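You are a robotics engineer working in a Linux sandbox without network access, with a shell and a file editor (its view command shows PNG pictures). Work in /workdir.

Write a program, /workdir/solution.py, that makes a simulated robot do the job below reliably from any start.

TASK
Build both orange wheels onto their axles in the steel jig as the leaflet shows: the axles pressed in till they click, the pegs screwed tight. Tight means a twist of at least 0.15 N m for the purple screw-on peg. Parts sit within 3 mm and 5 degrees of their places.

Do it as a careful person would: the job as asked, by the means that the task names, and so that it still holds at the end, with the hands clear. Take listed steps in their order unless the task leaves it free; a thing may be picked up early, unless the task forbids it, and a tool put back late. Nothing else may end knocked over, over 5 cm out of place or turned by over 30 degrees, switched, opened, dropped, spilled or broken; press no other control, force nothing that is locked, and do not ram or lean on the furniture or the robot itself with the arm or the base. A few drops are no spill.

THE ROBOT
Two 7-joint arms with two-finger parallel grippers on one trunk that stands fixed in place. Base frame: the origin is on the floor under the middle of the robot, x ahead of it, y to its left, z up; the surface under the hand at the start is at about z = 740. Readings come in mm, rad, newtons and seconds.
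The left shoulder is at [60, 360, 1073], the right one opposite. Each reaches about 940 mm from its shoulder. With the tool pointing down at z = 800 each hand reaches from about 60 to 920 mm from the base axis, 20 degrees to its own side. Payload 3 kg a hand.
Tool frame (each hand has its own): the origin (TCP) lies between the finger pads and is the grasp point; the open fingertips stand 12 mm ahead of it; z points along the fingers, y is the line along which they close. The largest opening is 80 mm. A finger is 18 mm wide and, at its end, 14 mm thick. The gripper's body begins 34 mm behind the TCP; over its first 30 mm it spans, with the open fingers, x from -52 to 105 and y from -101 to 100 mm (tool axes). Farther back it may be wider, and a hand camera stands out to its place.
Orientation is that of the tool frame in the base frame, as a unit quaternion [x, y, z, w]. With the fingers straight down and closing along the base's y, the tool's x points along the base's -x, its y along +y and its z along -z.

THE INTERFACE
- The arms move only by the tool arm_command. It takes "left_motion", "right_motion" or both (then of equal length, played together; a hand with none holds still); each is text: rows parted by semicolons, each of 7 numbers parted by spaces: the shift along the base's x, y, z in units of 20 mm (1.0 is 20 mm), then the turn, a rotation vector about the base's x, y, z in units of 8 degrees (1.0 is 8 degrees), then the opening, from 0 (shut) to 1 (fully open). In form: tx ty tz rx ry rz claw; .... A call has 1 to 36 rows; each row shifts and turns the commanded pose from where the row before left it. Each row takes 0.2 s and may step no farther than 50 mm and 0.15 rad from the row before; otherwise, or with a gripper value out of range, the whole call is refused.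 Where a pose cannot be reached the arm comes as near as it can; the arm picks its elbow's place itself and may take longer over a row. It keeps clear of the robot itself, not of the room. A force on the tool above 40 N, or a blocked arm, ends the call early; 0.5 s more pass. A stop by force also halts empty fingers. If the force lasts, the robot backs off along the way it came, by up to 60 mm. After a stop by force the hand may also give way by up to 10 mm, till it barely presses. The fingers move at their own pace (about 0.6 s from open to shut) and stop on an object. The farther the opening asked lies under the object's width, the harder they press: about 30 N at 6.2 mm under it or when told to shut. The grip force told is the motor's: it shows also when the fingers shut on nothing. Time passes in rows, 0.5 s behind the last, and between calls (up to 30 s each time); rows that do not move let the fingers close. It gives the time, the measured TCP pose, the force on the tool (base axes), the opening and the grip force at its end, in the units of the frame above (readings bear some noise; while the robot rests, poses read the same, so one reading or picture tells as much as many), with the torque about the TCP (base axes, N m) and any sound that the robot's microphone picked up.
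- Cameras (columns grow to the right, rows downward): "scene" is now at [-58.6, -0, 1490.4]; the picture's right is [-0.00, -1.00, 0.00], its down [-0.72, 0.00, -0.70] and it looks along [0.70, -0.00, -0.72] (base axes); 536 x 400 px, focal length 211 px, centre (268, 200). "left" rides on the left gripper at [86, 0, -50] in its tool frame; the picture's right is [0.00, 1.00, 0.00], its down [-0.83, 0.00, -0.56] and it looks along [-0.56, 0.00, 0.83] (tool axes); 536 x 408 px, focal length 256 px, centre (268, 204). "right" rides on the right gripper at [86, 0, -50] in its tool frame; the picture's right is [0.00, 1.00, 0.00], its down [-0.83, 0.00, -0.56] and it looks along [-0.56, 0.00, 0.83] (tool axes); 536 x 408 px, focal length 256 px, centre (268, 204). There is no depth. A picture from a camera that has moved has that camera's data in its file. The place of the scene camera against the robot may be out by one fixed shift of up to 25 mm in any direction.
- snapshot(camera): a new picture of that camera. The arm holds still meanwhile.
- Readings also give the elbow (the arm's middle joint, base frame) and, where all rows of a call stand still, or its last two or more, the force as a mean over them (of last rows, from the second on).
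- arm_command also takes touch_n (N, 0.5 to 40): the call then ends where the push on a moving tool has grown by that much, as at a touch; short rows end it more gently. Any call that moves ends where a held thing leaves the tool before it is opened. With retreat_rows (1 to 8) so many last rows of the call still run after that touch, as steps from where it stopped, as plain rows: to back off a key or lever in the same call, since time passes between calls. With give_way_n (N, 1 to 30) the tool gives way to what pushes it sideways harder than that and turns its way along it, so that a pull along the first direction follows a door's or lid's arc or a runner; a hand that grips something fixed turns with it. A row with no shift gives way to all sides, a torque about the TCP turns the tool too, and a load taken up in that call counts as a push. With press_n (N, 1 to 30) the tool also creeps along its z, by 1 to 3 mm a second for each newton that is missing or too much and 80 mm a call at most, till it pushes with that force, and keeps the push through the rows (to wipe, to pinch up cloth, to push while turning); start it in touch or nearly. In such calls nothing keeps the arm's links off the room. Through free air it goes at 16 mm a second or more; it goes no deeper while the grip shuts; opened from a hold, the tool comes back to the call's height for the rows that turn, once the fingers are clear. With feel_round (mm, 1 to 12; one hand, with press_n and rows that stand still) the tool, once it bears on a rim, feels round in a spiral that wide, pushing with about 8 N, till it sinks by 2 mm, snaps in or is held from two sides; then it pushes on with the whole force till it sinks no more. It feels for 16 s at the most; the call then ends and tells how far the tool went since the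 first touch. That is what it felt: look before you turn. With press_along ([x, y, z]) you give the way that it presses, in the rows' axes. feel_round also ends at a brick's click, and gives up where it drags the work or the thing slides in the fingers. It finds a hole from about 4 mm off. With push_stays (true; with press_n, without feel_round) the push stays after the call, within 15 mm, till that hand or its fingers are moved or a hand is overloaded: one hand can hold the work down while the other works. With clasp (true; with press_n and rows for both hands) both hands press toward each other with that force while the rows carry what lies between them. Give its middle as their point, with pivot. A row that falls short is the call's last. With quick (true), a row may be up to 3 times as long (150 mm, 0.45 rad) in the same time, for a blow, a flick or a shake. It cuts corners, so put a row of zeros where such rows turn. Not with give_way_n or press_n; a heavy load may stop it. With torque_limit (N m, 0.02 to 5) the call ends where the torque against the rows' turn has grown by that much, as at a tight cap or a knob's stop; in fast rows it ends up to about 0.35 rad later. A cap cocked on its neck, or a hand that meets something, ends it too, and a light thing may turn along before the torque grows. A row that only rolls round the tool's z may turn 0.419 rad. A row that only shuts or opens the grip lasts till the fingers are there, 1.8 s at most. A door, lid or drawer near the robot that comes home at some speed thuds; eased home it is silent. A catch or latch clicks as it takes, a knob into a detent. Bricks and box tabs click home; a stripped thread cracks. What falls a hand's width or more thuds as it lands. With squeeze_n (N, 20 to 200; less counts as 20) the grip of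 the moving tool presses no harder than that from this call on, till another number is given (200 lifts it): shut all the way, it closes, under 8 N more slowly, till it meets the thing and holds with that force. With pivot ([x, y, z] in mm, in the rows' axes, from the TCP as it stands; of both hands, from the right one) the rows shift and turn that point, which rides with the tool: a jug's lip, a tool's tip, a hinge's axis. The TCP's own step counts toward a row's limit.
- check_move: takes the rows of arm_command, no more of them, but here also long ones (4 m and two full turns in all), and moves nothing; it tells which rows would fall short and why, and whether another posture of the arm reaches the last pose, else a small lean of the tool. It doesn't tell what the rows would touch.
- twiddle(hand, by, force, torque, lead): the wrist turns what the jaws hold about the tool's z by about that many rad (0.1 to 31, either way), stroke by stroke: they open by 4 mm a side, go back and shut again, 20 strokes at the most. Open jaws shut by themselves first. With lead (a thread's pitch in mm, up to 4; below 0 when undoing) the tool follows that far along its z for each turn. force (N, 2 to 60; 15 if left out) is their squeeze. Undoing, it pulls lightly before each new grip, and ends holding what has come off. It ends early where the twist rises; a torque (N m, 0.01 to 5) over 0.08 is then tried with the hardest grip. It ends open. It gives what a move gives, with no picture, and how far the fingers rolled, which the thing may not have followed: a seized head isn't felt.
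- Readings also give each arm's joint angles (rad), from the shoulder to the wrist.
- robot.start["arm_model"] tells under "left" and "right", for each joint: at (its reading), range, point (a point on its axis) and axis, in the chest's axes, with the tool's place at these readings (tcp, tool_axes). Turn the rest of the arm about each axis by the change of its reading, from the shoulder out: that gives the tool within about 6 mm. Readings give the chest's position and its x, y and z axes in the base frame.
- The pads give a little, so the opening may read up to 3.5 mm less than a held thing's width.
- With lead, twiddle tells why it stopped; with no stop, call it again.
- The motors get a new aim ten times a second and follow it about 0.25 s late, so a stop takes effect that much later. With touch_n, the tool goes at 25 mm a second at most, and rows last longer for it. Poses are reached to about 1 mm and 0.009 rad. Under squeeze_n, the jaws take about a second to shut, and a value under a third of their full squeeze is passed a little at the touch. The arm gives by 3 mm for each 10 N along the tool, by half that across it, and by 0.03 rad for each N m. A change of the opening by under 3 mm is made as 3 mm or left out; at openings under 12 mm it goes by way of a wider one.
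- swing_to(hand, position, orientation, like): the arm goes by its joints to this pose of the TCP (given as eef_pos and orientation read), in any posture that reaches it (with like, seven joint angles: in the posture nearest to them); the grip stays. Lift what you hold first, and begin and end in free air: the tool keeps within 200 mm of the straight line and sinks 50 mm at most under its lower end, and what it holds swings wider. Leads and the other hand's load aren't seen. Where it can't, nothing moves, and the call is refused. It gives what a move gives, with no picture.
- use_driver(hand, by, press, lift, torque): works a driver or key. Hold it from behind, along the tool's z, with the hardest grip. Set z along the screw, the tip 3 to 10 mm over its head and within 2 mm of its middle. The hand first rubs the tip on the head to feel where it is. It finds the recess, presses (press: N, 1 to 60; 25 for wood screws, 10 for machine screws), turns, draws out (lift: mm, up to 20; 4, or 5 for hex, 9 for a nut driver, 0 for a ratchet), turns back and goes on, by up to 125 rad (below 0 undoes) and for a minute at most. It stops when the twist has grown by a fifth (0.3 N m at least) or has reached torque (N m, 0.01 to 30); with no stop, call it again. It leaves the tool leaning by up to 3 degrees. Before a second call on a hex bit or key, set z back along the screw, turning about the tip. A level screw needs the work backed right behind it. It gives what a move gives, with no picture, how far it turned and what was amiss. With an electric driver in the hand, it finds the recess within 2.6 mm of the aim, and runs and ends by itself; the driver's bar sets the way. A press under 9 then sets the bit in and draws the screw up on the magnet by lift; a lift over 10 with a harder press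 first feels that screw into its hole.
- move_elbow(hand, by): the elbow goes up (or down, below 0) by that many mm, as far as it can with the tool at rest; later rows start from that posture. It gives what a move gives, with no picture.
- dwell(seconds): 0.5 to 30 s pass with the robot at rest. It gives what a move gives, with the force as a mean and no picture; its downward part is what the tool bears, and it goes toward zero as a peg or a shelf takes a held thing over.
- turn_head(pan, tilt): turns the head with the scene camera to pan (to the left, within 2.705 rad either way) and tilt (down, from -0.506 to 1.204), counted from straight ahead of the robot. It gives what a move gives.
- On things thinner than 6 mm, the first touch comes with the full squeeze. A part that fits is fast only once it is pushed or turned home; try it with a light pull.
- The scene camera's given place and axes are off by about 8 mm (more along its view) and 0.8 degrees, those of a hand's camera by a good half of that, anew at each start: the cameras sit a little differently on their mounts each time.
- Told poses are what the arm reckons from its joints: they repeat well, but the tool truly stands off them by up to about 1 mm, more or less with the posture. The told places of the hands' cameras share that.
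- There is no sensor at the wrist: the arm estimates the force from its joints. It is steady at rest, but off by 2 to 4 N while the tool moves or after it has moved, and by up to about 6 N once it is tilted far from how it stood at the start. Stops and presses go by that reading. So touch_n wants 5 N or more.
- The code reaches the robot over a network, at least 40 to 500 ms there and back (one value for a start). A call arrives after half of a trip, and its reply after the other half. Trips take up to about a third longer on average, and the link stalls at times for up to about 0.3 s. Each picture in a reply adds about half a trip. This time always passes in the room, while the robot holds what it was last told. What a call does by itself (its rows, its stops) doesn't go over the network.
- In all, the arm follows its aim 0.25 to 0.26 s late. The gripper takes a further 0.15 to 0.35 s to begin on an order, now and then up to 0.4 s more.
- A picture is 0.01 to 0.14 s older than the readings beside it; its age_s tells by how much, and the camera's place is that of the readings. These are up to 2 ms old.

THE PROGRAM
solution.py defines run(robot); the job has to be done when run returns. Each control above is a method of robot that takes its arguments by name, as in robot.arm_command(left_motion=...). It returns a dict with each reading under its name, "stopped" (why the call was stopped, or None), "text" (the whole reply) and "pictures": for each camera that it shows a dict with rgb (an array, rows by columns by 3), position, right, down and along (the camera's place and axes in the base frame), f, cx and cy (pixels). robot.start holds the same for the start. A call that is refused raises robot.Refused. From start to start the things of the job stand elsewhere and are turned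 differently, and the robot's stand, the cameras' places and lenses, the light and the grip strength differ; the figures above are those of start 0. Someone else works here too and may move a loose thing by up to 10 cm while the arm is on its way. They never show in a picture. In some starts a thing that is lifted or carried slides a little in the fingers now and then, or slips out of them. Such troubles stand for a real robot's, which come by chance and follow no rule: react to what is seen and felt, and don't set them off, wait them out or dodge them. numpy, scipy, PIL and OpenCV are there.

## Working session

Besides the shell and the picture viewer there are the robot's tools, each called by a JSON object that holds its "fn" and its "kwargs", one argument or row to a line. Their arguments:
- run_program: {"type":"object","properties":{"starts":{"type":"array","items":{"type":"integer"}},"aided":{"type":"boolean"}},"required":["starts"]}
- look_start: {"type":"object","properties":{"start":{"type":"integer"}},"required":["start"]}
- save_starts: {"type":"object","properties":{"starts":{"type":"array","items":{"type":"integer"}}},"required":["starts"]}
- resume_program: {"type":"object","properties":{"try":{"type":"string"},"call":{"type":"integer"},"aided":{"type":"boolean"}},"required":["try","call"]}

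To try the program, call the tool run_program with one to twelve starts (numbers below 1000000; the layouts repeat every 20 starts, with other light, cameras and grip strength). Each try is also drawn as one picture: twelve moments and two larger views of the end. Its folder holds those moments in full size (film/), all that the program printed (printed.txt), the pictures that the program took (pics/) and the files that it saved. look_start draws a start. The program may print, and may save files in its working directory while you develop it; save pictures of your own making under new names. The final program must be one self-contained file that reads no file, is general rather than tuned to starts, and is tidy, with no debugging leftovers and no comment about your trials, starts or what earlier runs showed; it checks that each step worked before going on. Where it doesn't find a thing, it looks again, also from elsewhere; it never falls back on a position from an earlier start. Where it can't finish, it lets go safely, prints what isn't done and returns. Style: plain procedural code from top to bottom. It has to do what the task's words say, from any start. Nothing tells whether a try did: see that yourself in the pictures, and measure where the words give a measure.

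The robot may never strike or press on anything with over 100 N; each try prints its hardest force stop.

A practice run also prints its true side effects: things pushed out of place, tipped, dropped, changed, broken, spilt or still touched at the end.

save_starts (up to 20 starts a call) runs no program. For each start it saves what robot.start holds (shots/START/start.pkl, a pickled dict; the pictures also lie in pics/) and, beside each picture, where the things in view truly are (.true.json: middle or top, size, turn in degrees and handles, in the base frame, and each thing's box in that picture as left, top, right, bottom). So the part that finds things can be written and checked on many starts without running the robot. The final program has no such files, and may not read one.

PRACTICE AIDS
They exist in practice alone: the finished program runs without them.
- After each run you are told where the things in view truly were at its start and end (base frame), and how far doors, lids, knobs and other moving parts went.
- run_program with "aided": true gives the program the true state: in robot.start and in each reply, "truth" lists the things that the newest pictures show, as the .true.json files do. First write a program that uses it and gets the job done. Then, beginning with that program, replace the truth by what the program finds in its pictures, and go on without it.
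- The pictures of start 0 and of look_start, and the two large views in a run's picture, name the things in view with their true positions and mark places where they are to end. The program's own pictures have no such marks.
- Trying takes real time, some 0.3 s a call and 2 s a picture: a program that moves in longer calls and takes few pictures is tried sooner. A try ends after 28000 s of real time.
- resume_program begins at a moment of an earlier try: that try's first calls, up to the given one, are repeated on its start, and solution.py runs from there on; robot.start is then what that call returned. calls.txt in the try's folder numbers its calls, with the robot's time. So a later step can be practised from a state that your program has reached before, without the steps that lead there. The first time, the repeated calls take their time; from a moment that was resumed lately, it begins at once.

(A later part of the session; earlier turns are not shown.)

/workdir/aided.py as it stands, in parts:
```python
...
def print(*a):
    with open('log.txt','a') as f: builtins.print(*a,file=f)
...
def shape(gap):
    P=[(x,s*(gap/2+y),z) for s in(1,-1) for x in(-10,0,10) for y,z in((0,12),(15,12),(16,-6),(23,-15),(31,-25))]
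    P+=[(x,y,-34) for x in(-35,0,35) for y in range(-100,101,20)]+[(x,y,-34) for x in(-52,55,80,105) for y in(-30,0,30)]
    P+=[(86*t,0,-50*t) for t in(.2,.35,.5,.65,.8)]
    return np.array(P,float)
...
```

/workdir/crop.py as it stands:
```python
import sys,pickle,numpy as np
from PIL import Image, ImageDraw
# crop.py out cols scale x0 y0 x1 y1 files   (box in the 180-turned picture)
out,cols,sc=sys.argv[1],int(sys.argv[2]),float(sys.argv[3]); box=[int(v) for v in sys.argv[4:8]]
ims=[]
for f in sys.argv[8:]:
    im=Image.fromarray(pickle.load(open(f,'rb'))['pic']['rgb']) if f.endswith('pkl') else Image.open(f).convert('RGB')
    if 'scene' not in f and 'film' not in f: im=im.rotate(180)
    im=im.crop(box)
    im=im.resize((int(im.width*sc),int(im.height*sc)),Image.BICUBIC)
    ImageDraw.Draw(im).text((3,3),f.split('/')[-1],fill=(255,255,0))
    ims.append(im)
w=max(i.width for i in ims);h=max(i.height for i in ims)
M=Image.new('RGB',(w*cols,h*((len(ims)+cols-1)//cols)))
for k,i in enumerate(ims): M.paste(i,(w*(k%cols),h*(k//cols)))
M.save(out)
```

View /tmp/a.png

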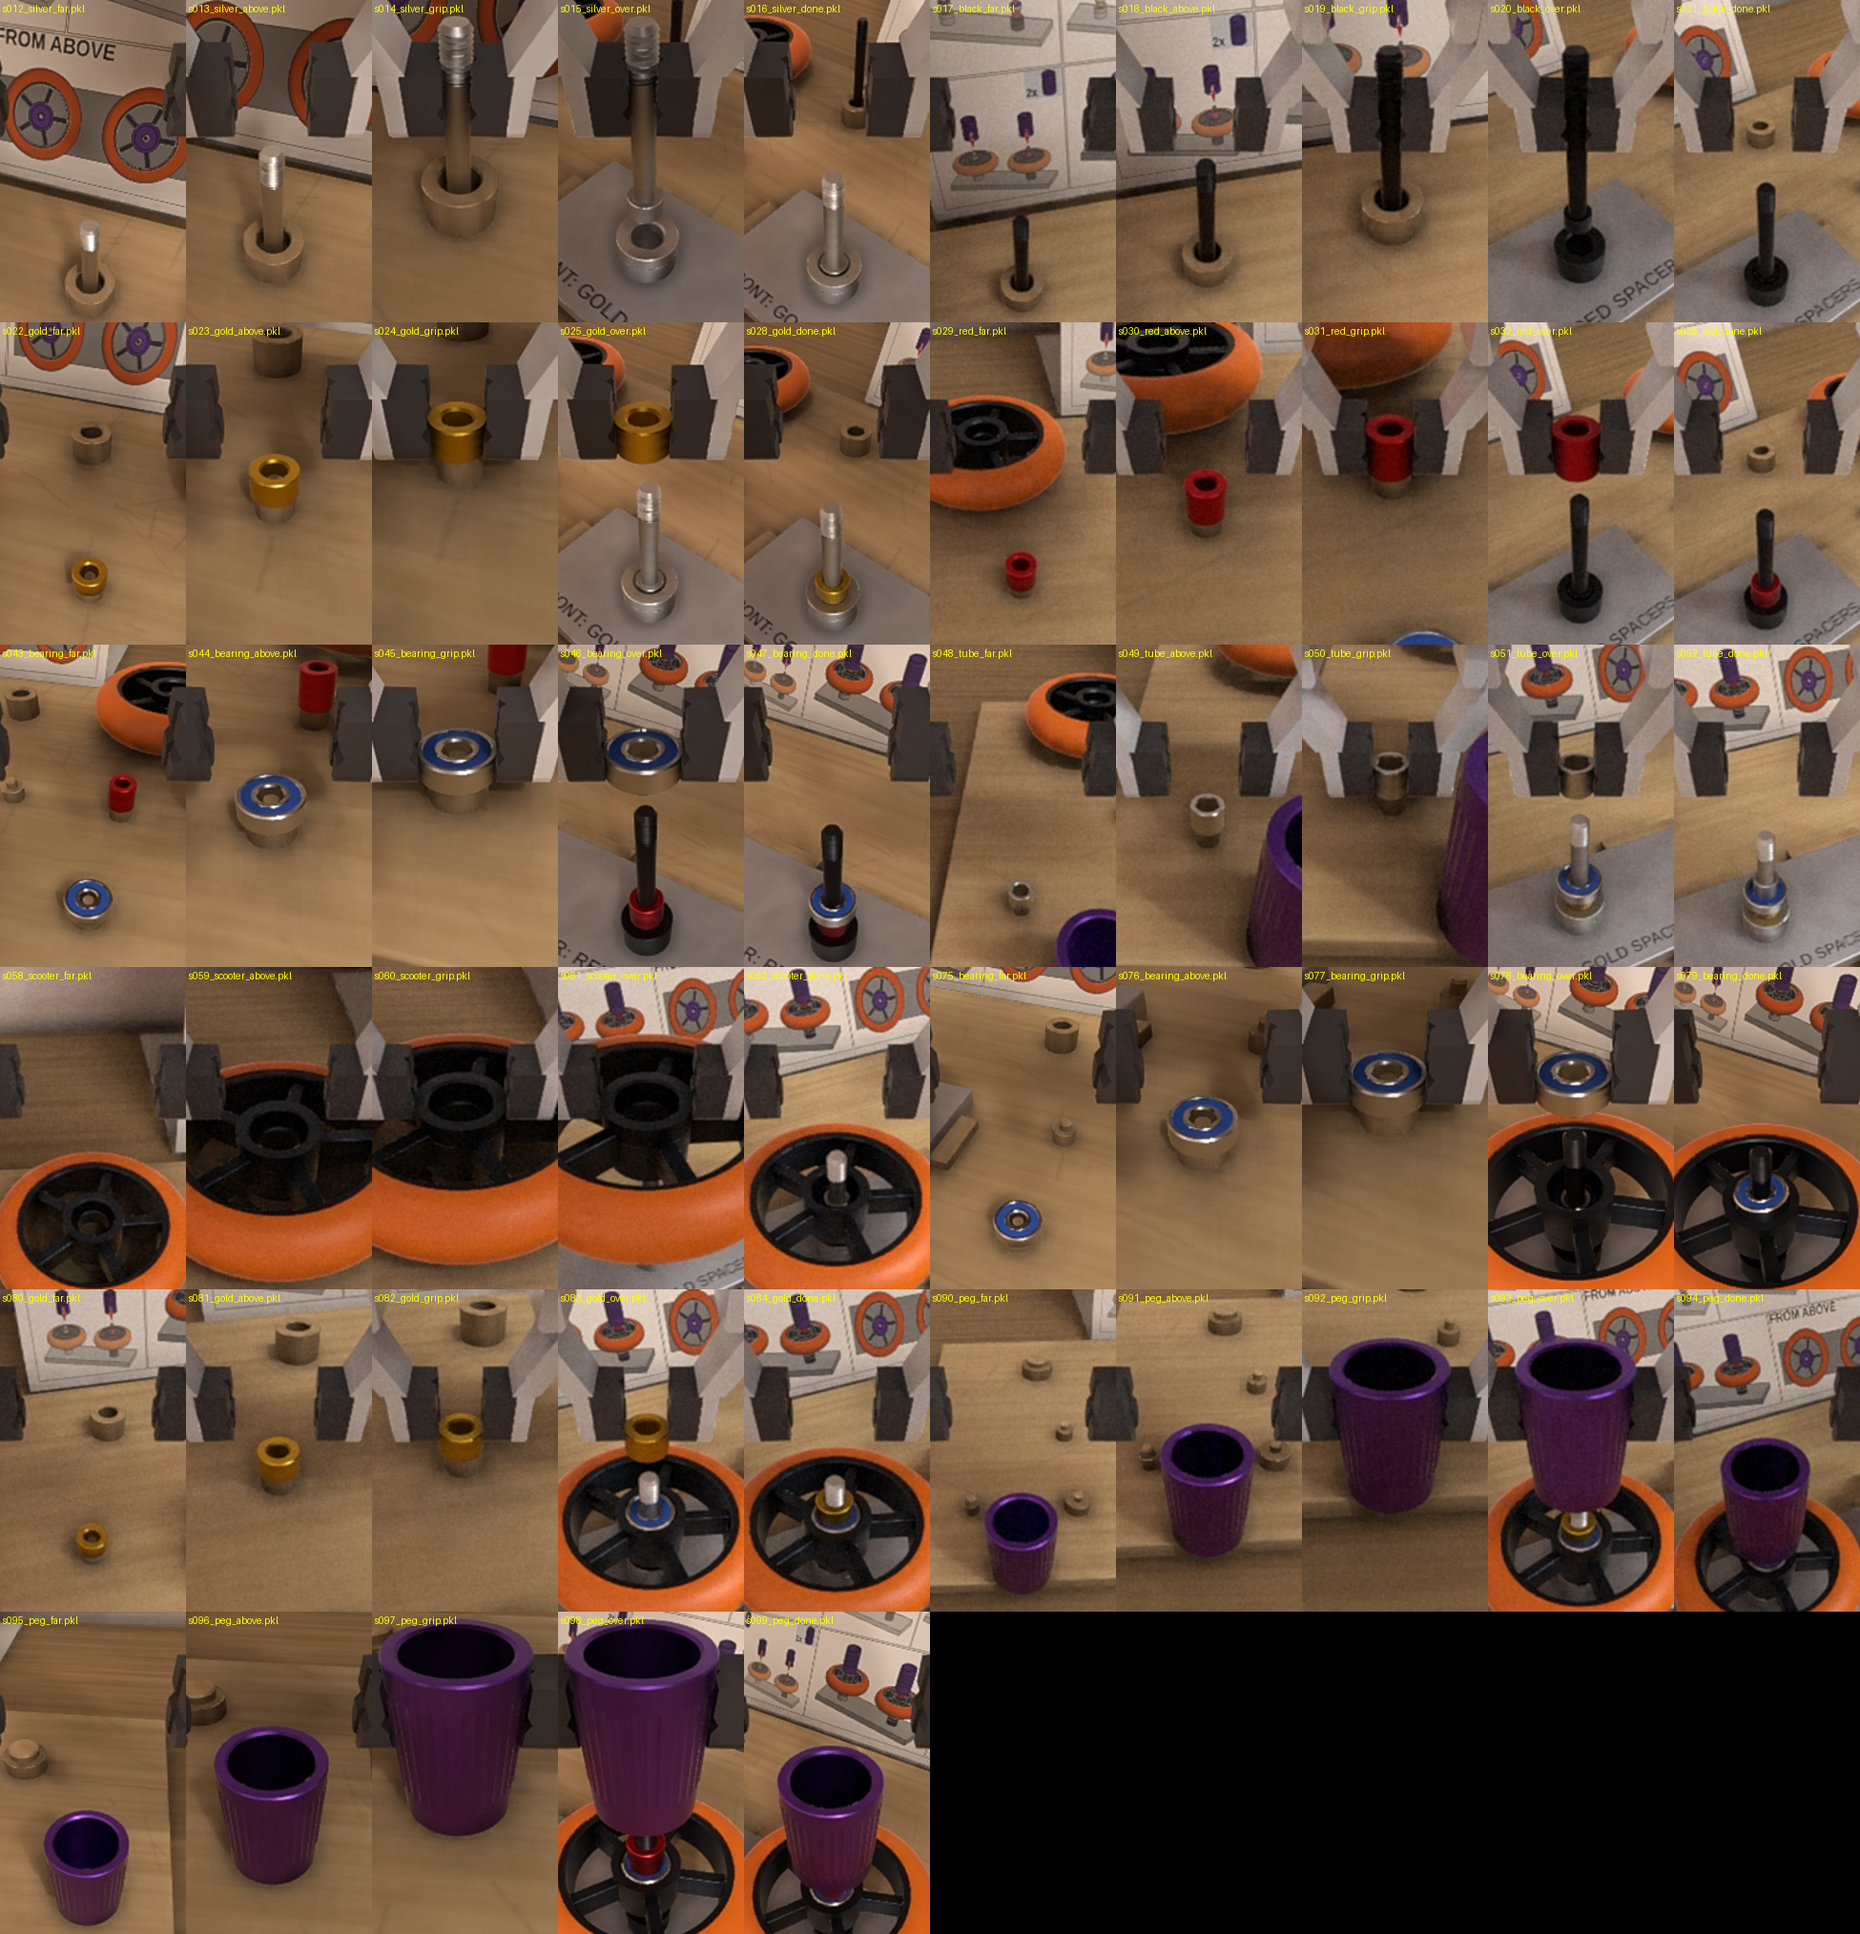

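```bash
cd /workdir && python crop.py /tmp/a.png 2 2.6 90 20 446 150 runs/008_start2{2,3,4,6}/s00{4,8}_survey0.pkl runs/008_start22/s0{06,10}_survey2.pkl && python - <<'E'
import pickle,glob
for f in sorted(glob.glob('runs/008*/s004_survey0.pkl')):
    d=pickle.load(open(f,'rb'))
    t=[t for t in d['truth'] if 'scooter' in t['name']][0]
    print(f[5:16],t['centre'],t['foot_top_z'],t['yaw'],d['pic']['f'],d['pic']['cx'],d['pic']['cy'],d['read']['chest position'],d['read']['left_finger_gap'])
E
```

```text
008_start22 [746.0, 316.0, 774.0] [762.0, 786.0] -90.0 255.8 268.0 204.0 [-0.1, -0.2, 1073.1] 80.0
008_start23 [746.0, 316.0, 774.0] [762.0, 786.0] -90.0 255.8 268.0 204.0 [0.1, 0.0, 1073.1] 80.0
008_start24 [696.0, 266.0, 774.0] [762.0, 786.0] -90.0 255.8 268.0 204.0 [0.1, -0.0, 1073.0] 80.0
008_start26 [696.0, 366.0, 774.0] [762.0, 786.0] -90.0 255.8 268.0 204.0 [0.3, -0.0, 1072.9] 80.0
008_start27 [796.0, 316.0, 774.0] [762.0, 786.0] -90.0 255.8 268.0 204.0 [0.2, 0.1, 1073.0] 79.9
008_start28 [796.0, 366.0, 774.0] [762.0, 786.0] -90.0 255.8 268.0 204.0 [0.0, 0.0, 1073.0] 80.1
008_start29 [846.0, 266.0, 774.0] [762.0, 786.0] -90.0 255.8 268.0 204.0 [0.2, -0.0, 1073.1] 80.0
008_start31 [696.0, 216.0, 774.0] [762.0, 786.0] -90.0 255.8 268.0 204.0 [-0.0, -0.0, 1072.7] 80.0
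008_start32 [846.0, 316.0, 774.0] [762.0, 786.0] -90.0 255.8 268.0 204.0 [0.1, 0.0, 1073.1] 80.0
008_start33 [746.0, 316.0, 774.0] [762.0, 786.0] -90.0 255.8 268.0 204.0 [0.1, 0.1, 1072.9] 79.9
008_start35 [696.0, 366.0, 774.0] [762.0, 786.0] -90.0 255.8 268.0 204.0 [0.0, 0.2, 1072.9] 80.1
008_start37 [796.0, 216.0, 774.0] [762.0, 786.0] -90.0 255.8 268.0 204.0 [0.2, 0.0, 1072.9] 80.0
```

View /tmp/a.png

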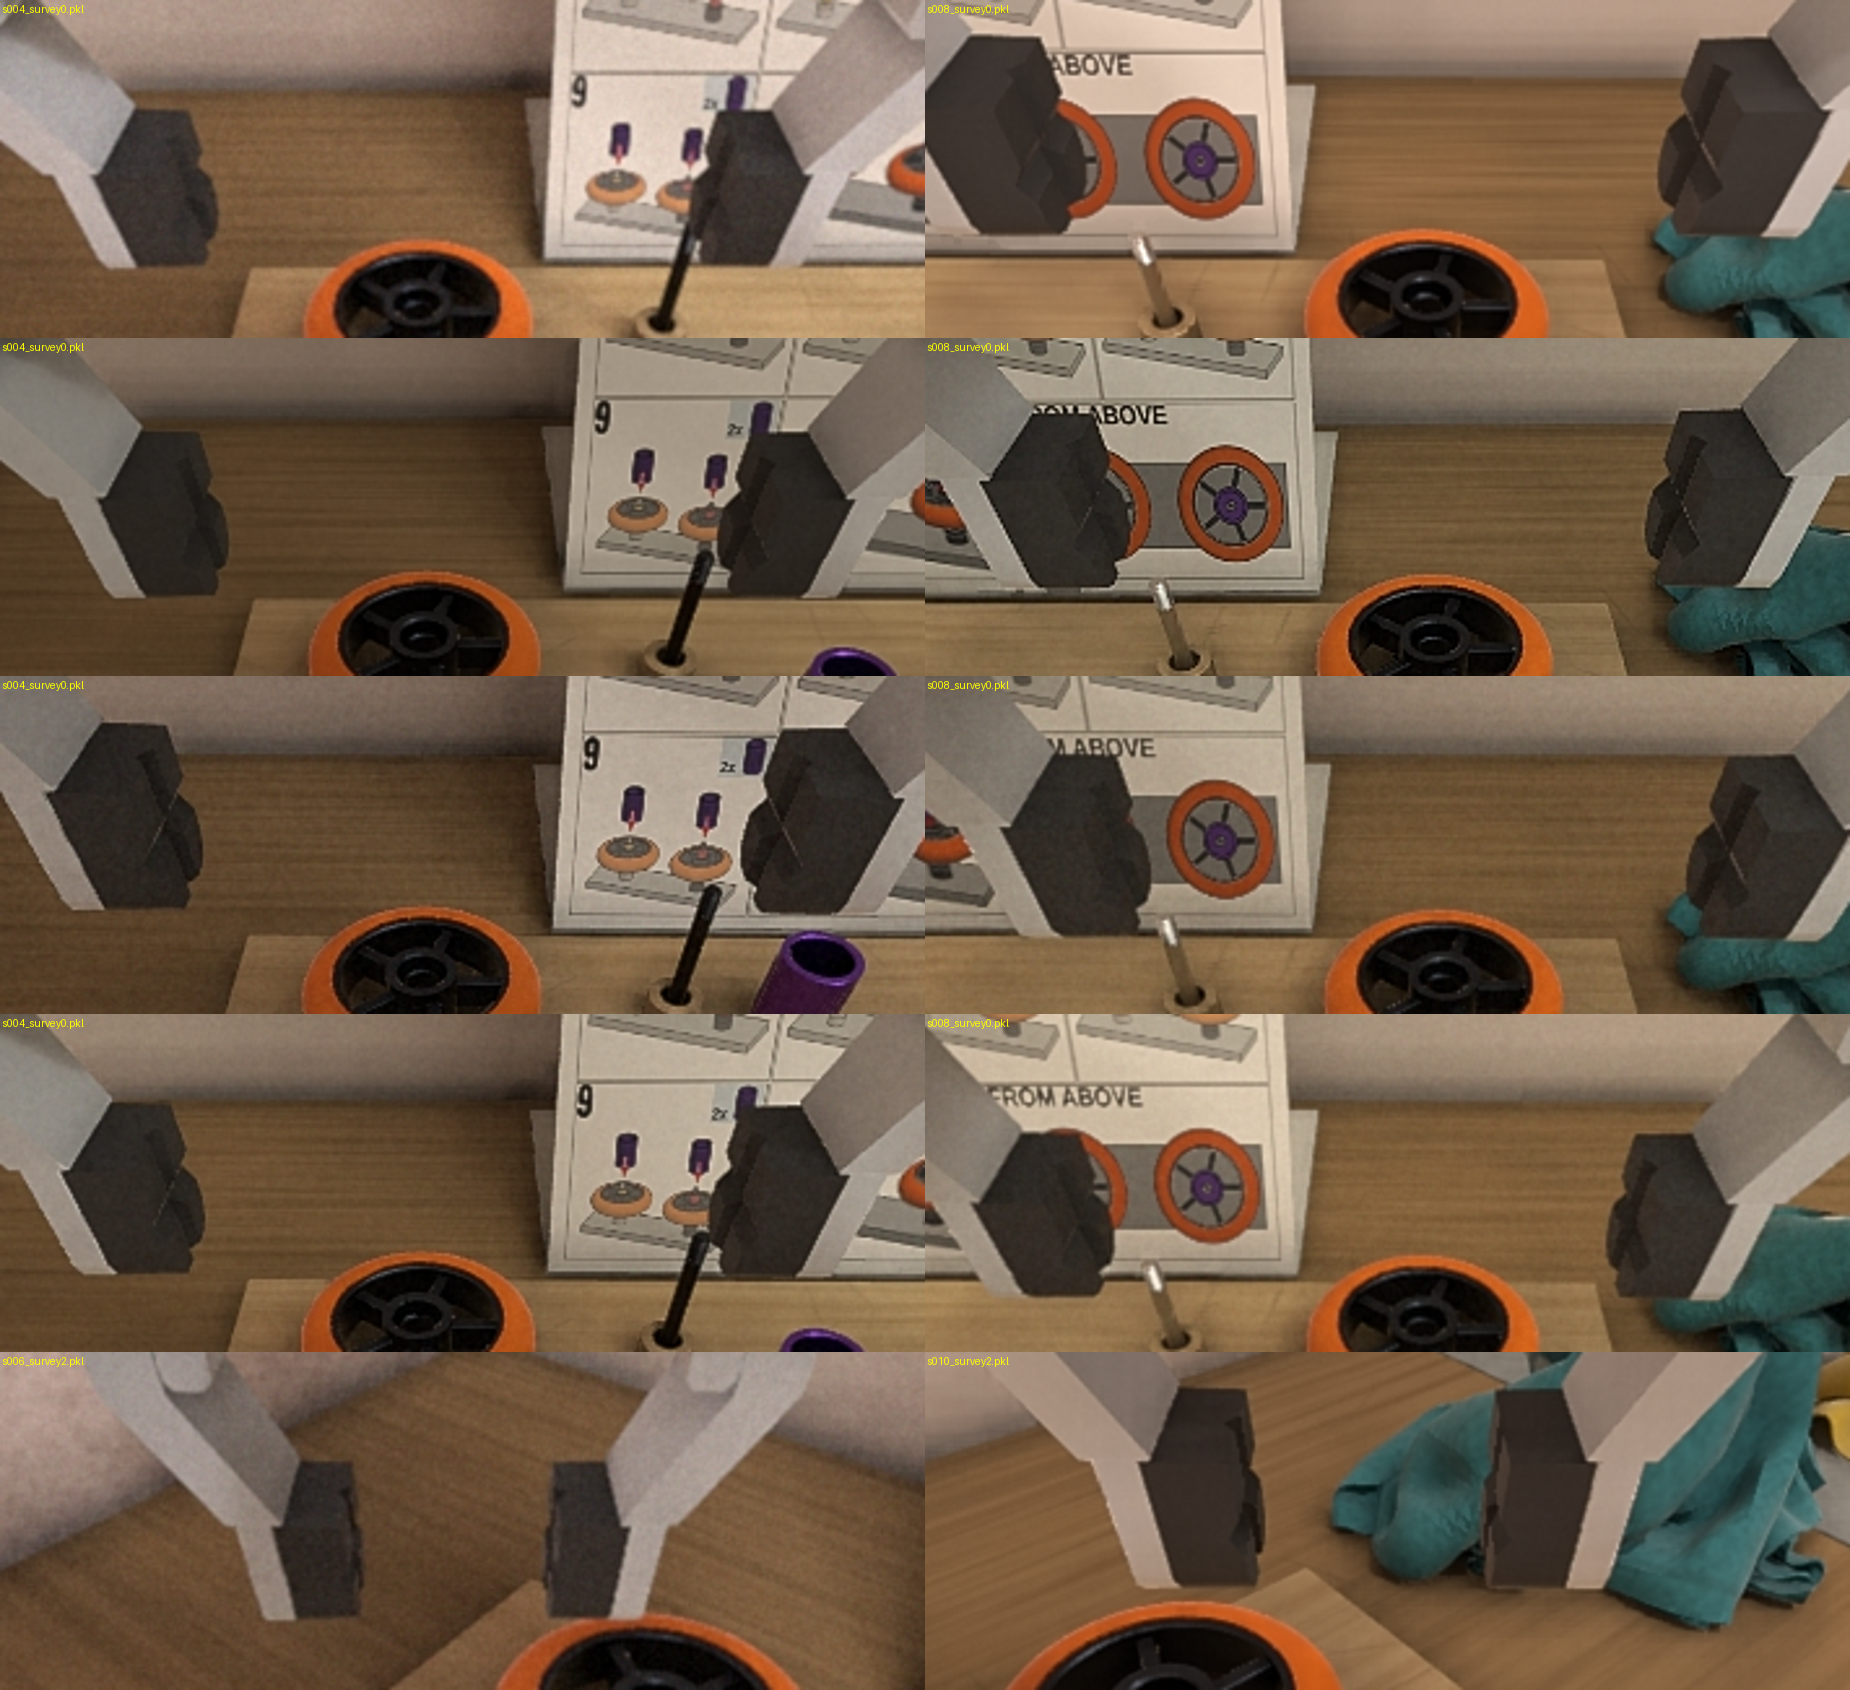

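```bash
mkdir -p /workdir/dev && cd /workdir/dev && cat > v0.py <<'E'
import numpy as np, cv2, pickle, glob
from scipy.spatial.transform import Rotation as Rot
from scipy.optimize import least_squares
cv2.setNumThreads(1)
Z=np.array([0,0,1.])
RNG=np.random.default_rng(0)
def unit(a): return a/np.maximum(np.linalg.norm(a,axis=-1,keepdims=True),1e-9)
def load(f):
    d=pickle.load(open(f,'rb')); p=d['pic']; h=d['hand']
    v=dict(file=f,tag=d['tag'],hand=h,rgb=p['rgb'],eye0=np.array(p['position']),f=p['f'],c=np.array([p['cx'],p['cy']])-.5,truth=d['truth'])
    v['axes0']=Rot.from_matrix(np.array([p['right'],p['down'],p['along']]).T).as_matrix()
    if h!='scene':
        r=d['read']; v.update(tcp=np.array(r[h+'_eef_pos']),R=Rot.from_quat(r[h+'_orientation']),gap=r[h+'_finger_gap'])
    mount(v,np.zeros(6))
    return v
def mount(v,m):
    v['eye']=v['eye0']+v['axes0']@m[:3]; v['axes']=v['axes0']@Rot.from_rotvec(m[3:6]).as_matrix()
def project(v,P):
    q=(P-v['eye'])@v['axes']
    return q[...,:2]/np.maximum(q[...,2:],1)*v['f']+v['c']
def ray(v,uv,z):
    d=np.concatenate([(uv-v['c'])/v['f'],np.ones(np.shape(uv)[:-1]+(1,))],-1)@v['axes'].T
    return v['eye']+d*(z-v['eye'][2])/d[...,2:]
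def sample(img,uv):
    return cv2.remap(img,uv.astype(np.float32),None,cv2.INTER_LINEAR,borderMode=cv2.BORDER_REPLICATE)
def search(score,x,sd,n=150,it=10):
    x=np.array(x,float); L=np.diag(sd).astype(float); keep=x[None]
    for k in range(it):
        X=np.vstack([keep,x+RNG.normal(size=(n*(3 if k==0 else 1),len(x)))@L.T])
        s=score(X); o=np.argsort(-s)[:n//8]; keep=X[o[:3]]
        x=X[o].mean(0); L=np.linalg.cholesky(np.atleast_2d(np.cov(X[o].T))+.1*L@L.T+1e-12*np.eye(len(x)))
    return keep[0],s[o[0]]
E
cat > col0.py <<'E'
from v0 import *
import matplotlib; matplotlib.use('Agg')
E
python col0.py; python -c "import sklearn" ; python -c "import torch"; python -c "import numba"
```

```text
Traceback (most recent call last):
  File "/workdir/dev/col0.py", line 2, in <module>
    import matplotlib; matplotlib.use('Agg')
    ^^^^^^^^^^^^^^^^^
ModuleNotFoundError: No module named 'matplotlib'
Traceback (most recent call last):
  File "<string>", line 1, in <module>
    import sklearn
ModuleNotFoundError: No module named 'sklearn'
Traceback (most recent call last):
  File "<string>", line 1, in <module>
    import torch
ModuleNotFoundError: No module named 'torch'
Traceback (most recent call last):
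  File "<string>", line 1, in <module>
    import numba
ModuleNotFoundError: No module named 'numba'
```

```bash
cd /workdir/dev && cat > col0.py <<'E'
from v0 import *
tiles=[]
for f in sorted(glob.glob('../runs/008*/s*survey0.pkl')):
    v=load(f); L=np.log(cv2.GaussianBlur(v['rgb'].astype(np.float32),(0,0),.8)+12)
    a=L[...,0]-L[...,1]; b=L[...,2]-L[...,1]
    sl=np.s_[:290,60:-60]
    wa,wb=np.median(a[sl]),np.median(b[sl]); print(f[8:],round(wa,2),round(wb,2),np.median(v['rgb'][sl].reshape(-1,3),0))
    T=np.full((400,320,3),255,np.uint8)
    for k in np.arange(-2,2.1,.5):
        cv2.line(T,(int(110+k*120),0),(int(110+k*120),400),(200,200,200) if k else (0,0,0)); cv2.line(T,(0,int(240-k*120)),(320,int(240-k*120)),(200,200,200) if k else (0,0,0))
    x=np.clip(110+(a[sl]-wa)*120,0,318).astype(int); y=np.clip(240-(b[sl]-wb)*120,0,398).astype(int)
    for dx in(0,1):
        for dy in(0,1): T[y+dy,x+dx]=v['rgb'][sl]
    tiles.append(T)
cv2.imwrite('/tmp/a.png',np.vstack([np.hstack(tiles[i:i+6]) for i in range(0,24,6)])[...,::-1])
E
python col0.py
```

```text
008_start22/s004_survey0.pkl 0.23 -0.31 [144. 111.  80.]
008_start22/s008_survey0.pkl 0.24 -0.33 [159. 122.  85.]
008_start23/s004_survey0.pkl 0.23 -0.36 [102.  79.  53.]
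008_start23/s008_survey0.pkl 0.19 -0.34 [134. 107.  74.]
008_start24/s004_survey0.pkl 0.23 -0.33 [116.  89.  62.]
008_start24/s008_survey0.pkl 0.21 -0.35 [134. 105.  72.]
008_start26/s004_survey0.pkl 0.22 -0.36 [123.  95.  63.]
008_start26/s008_survey0.pkl 0.21 -0.37 [139. 108.  73.]
008_start27/s004_survey0.pkl 0.21 -0.3 [118.  93.  68.]
008_start27/s008_survey0.pkl 0.19 -0.28 [120.  96.  70.]
008_start28/s004_survey0.pkl 0.26 -0.36 [119.  89.  61.]
008_start28/s008_survey0.pkl 0.25 -0.33 [143. 107.  74.]
008_start29/s004_survey0.pkl 0.16 -0.34 [108.  90.  63.]
008_start29/s008_survey0.pkl 0.17 -0.35 [122.  99.  67.]
008_start31/s004_survey0.pkl 0.23 -0.32 [131. 101.  72.]
008_start31/s008_survey0.pkl 0.23 -0.34 [149. 114.  79.]
008_start32/s004_survey0.pkl 0.22 -0.32 [123.  95.  68.]
008_start32/s008_survey0.pkl 0.21 -0.3 [134. 104.  75.]
008_start33/s004_survey0.pkl 0.2 -0.3 [106.  86.  61.]
008_start33/s008_survey0.pkl 0.19 -0.31 [121.  97.  70.]
008_start35/s004_survey0.pkl 0.21 -0.34 [121.  95.  65.]
008_start35/s008_survey0.pkl 0.22 -0.33 [126.  97.  68.]
008_start37/s004_survey0.pkl 0.22 -0.35 [134. 106.  73.]
008_start37/s008_survey0.pkl 0.19 -0.33 [142. 113.  80.]
```

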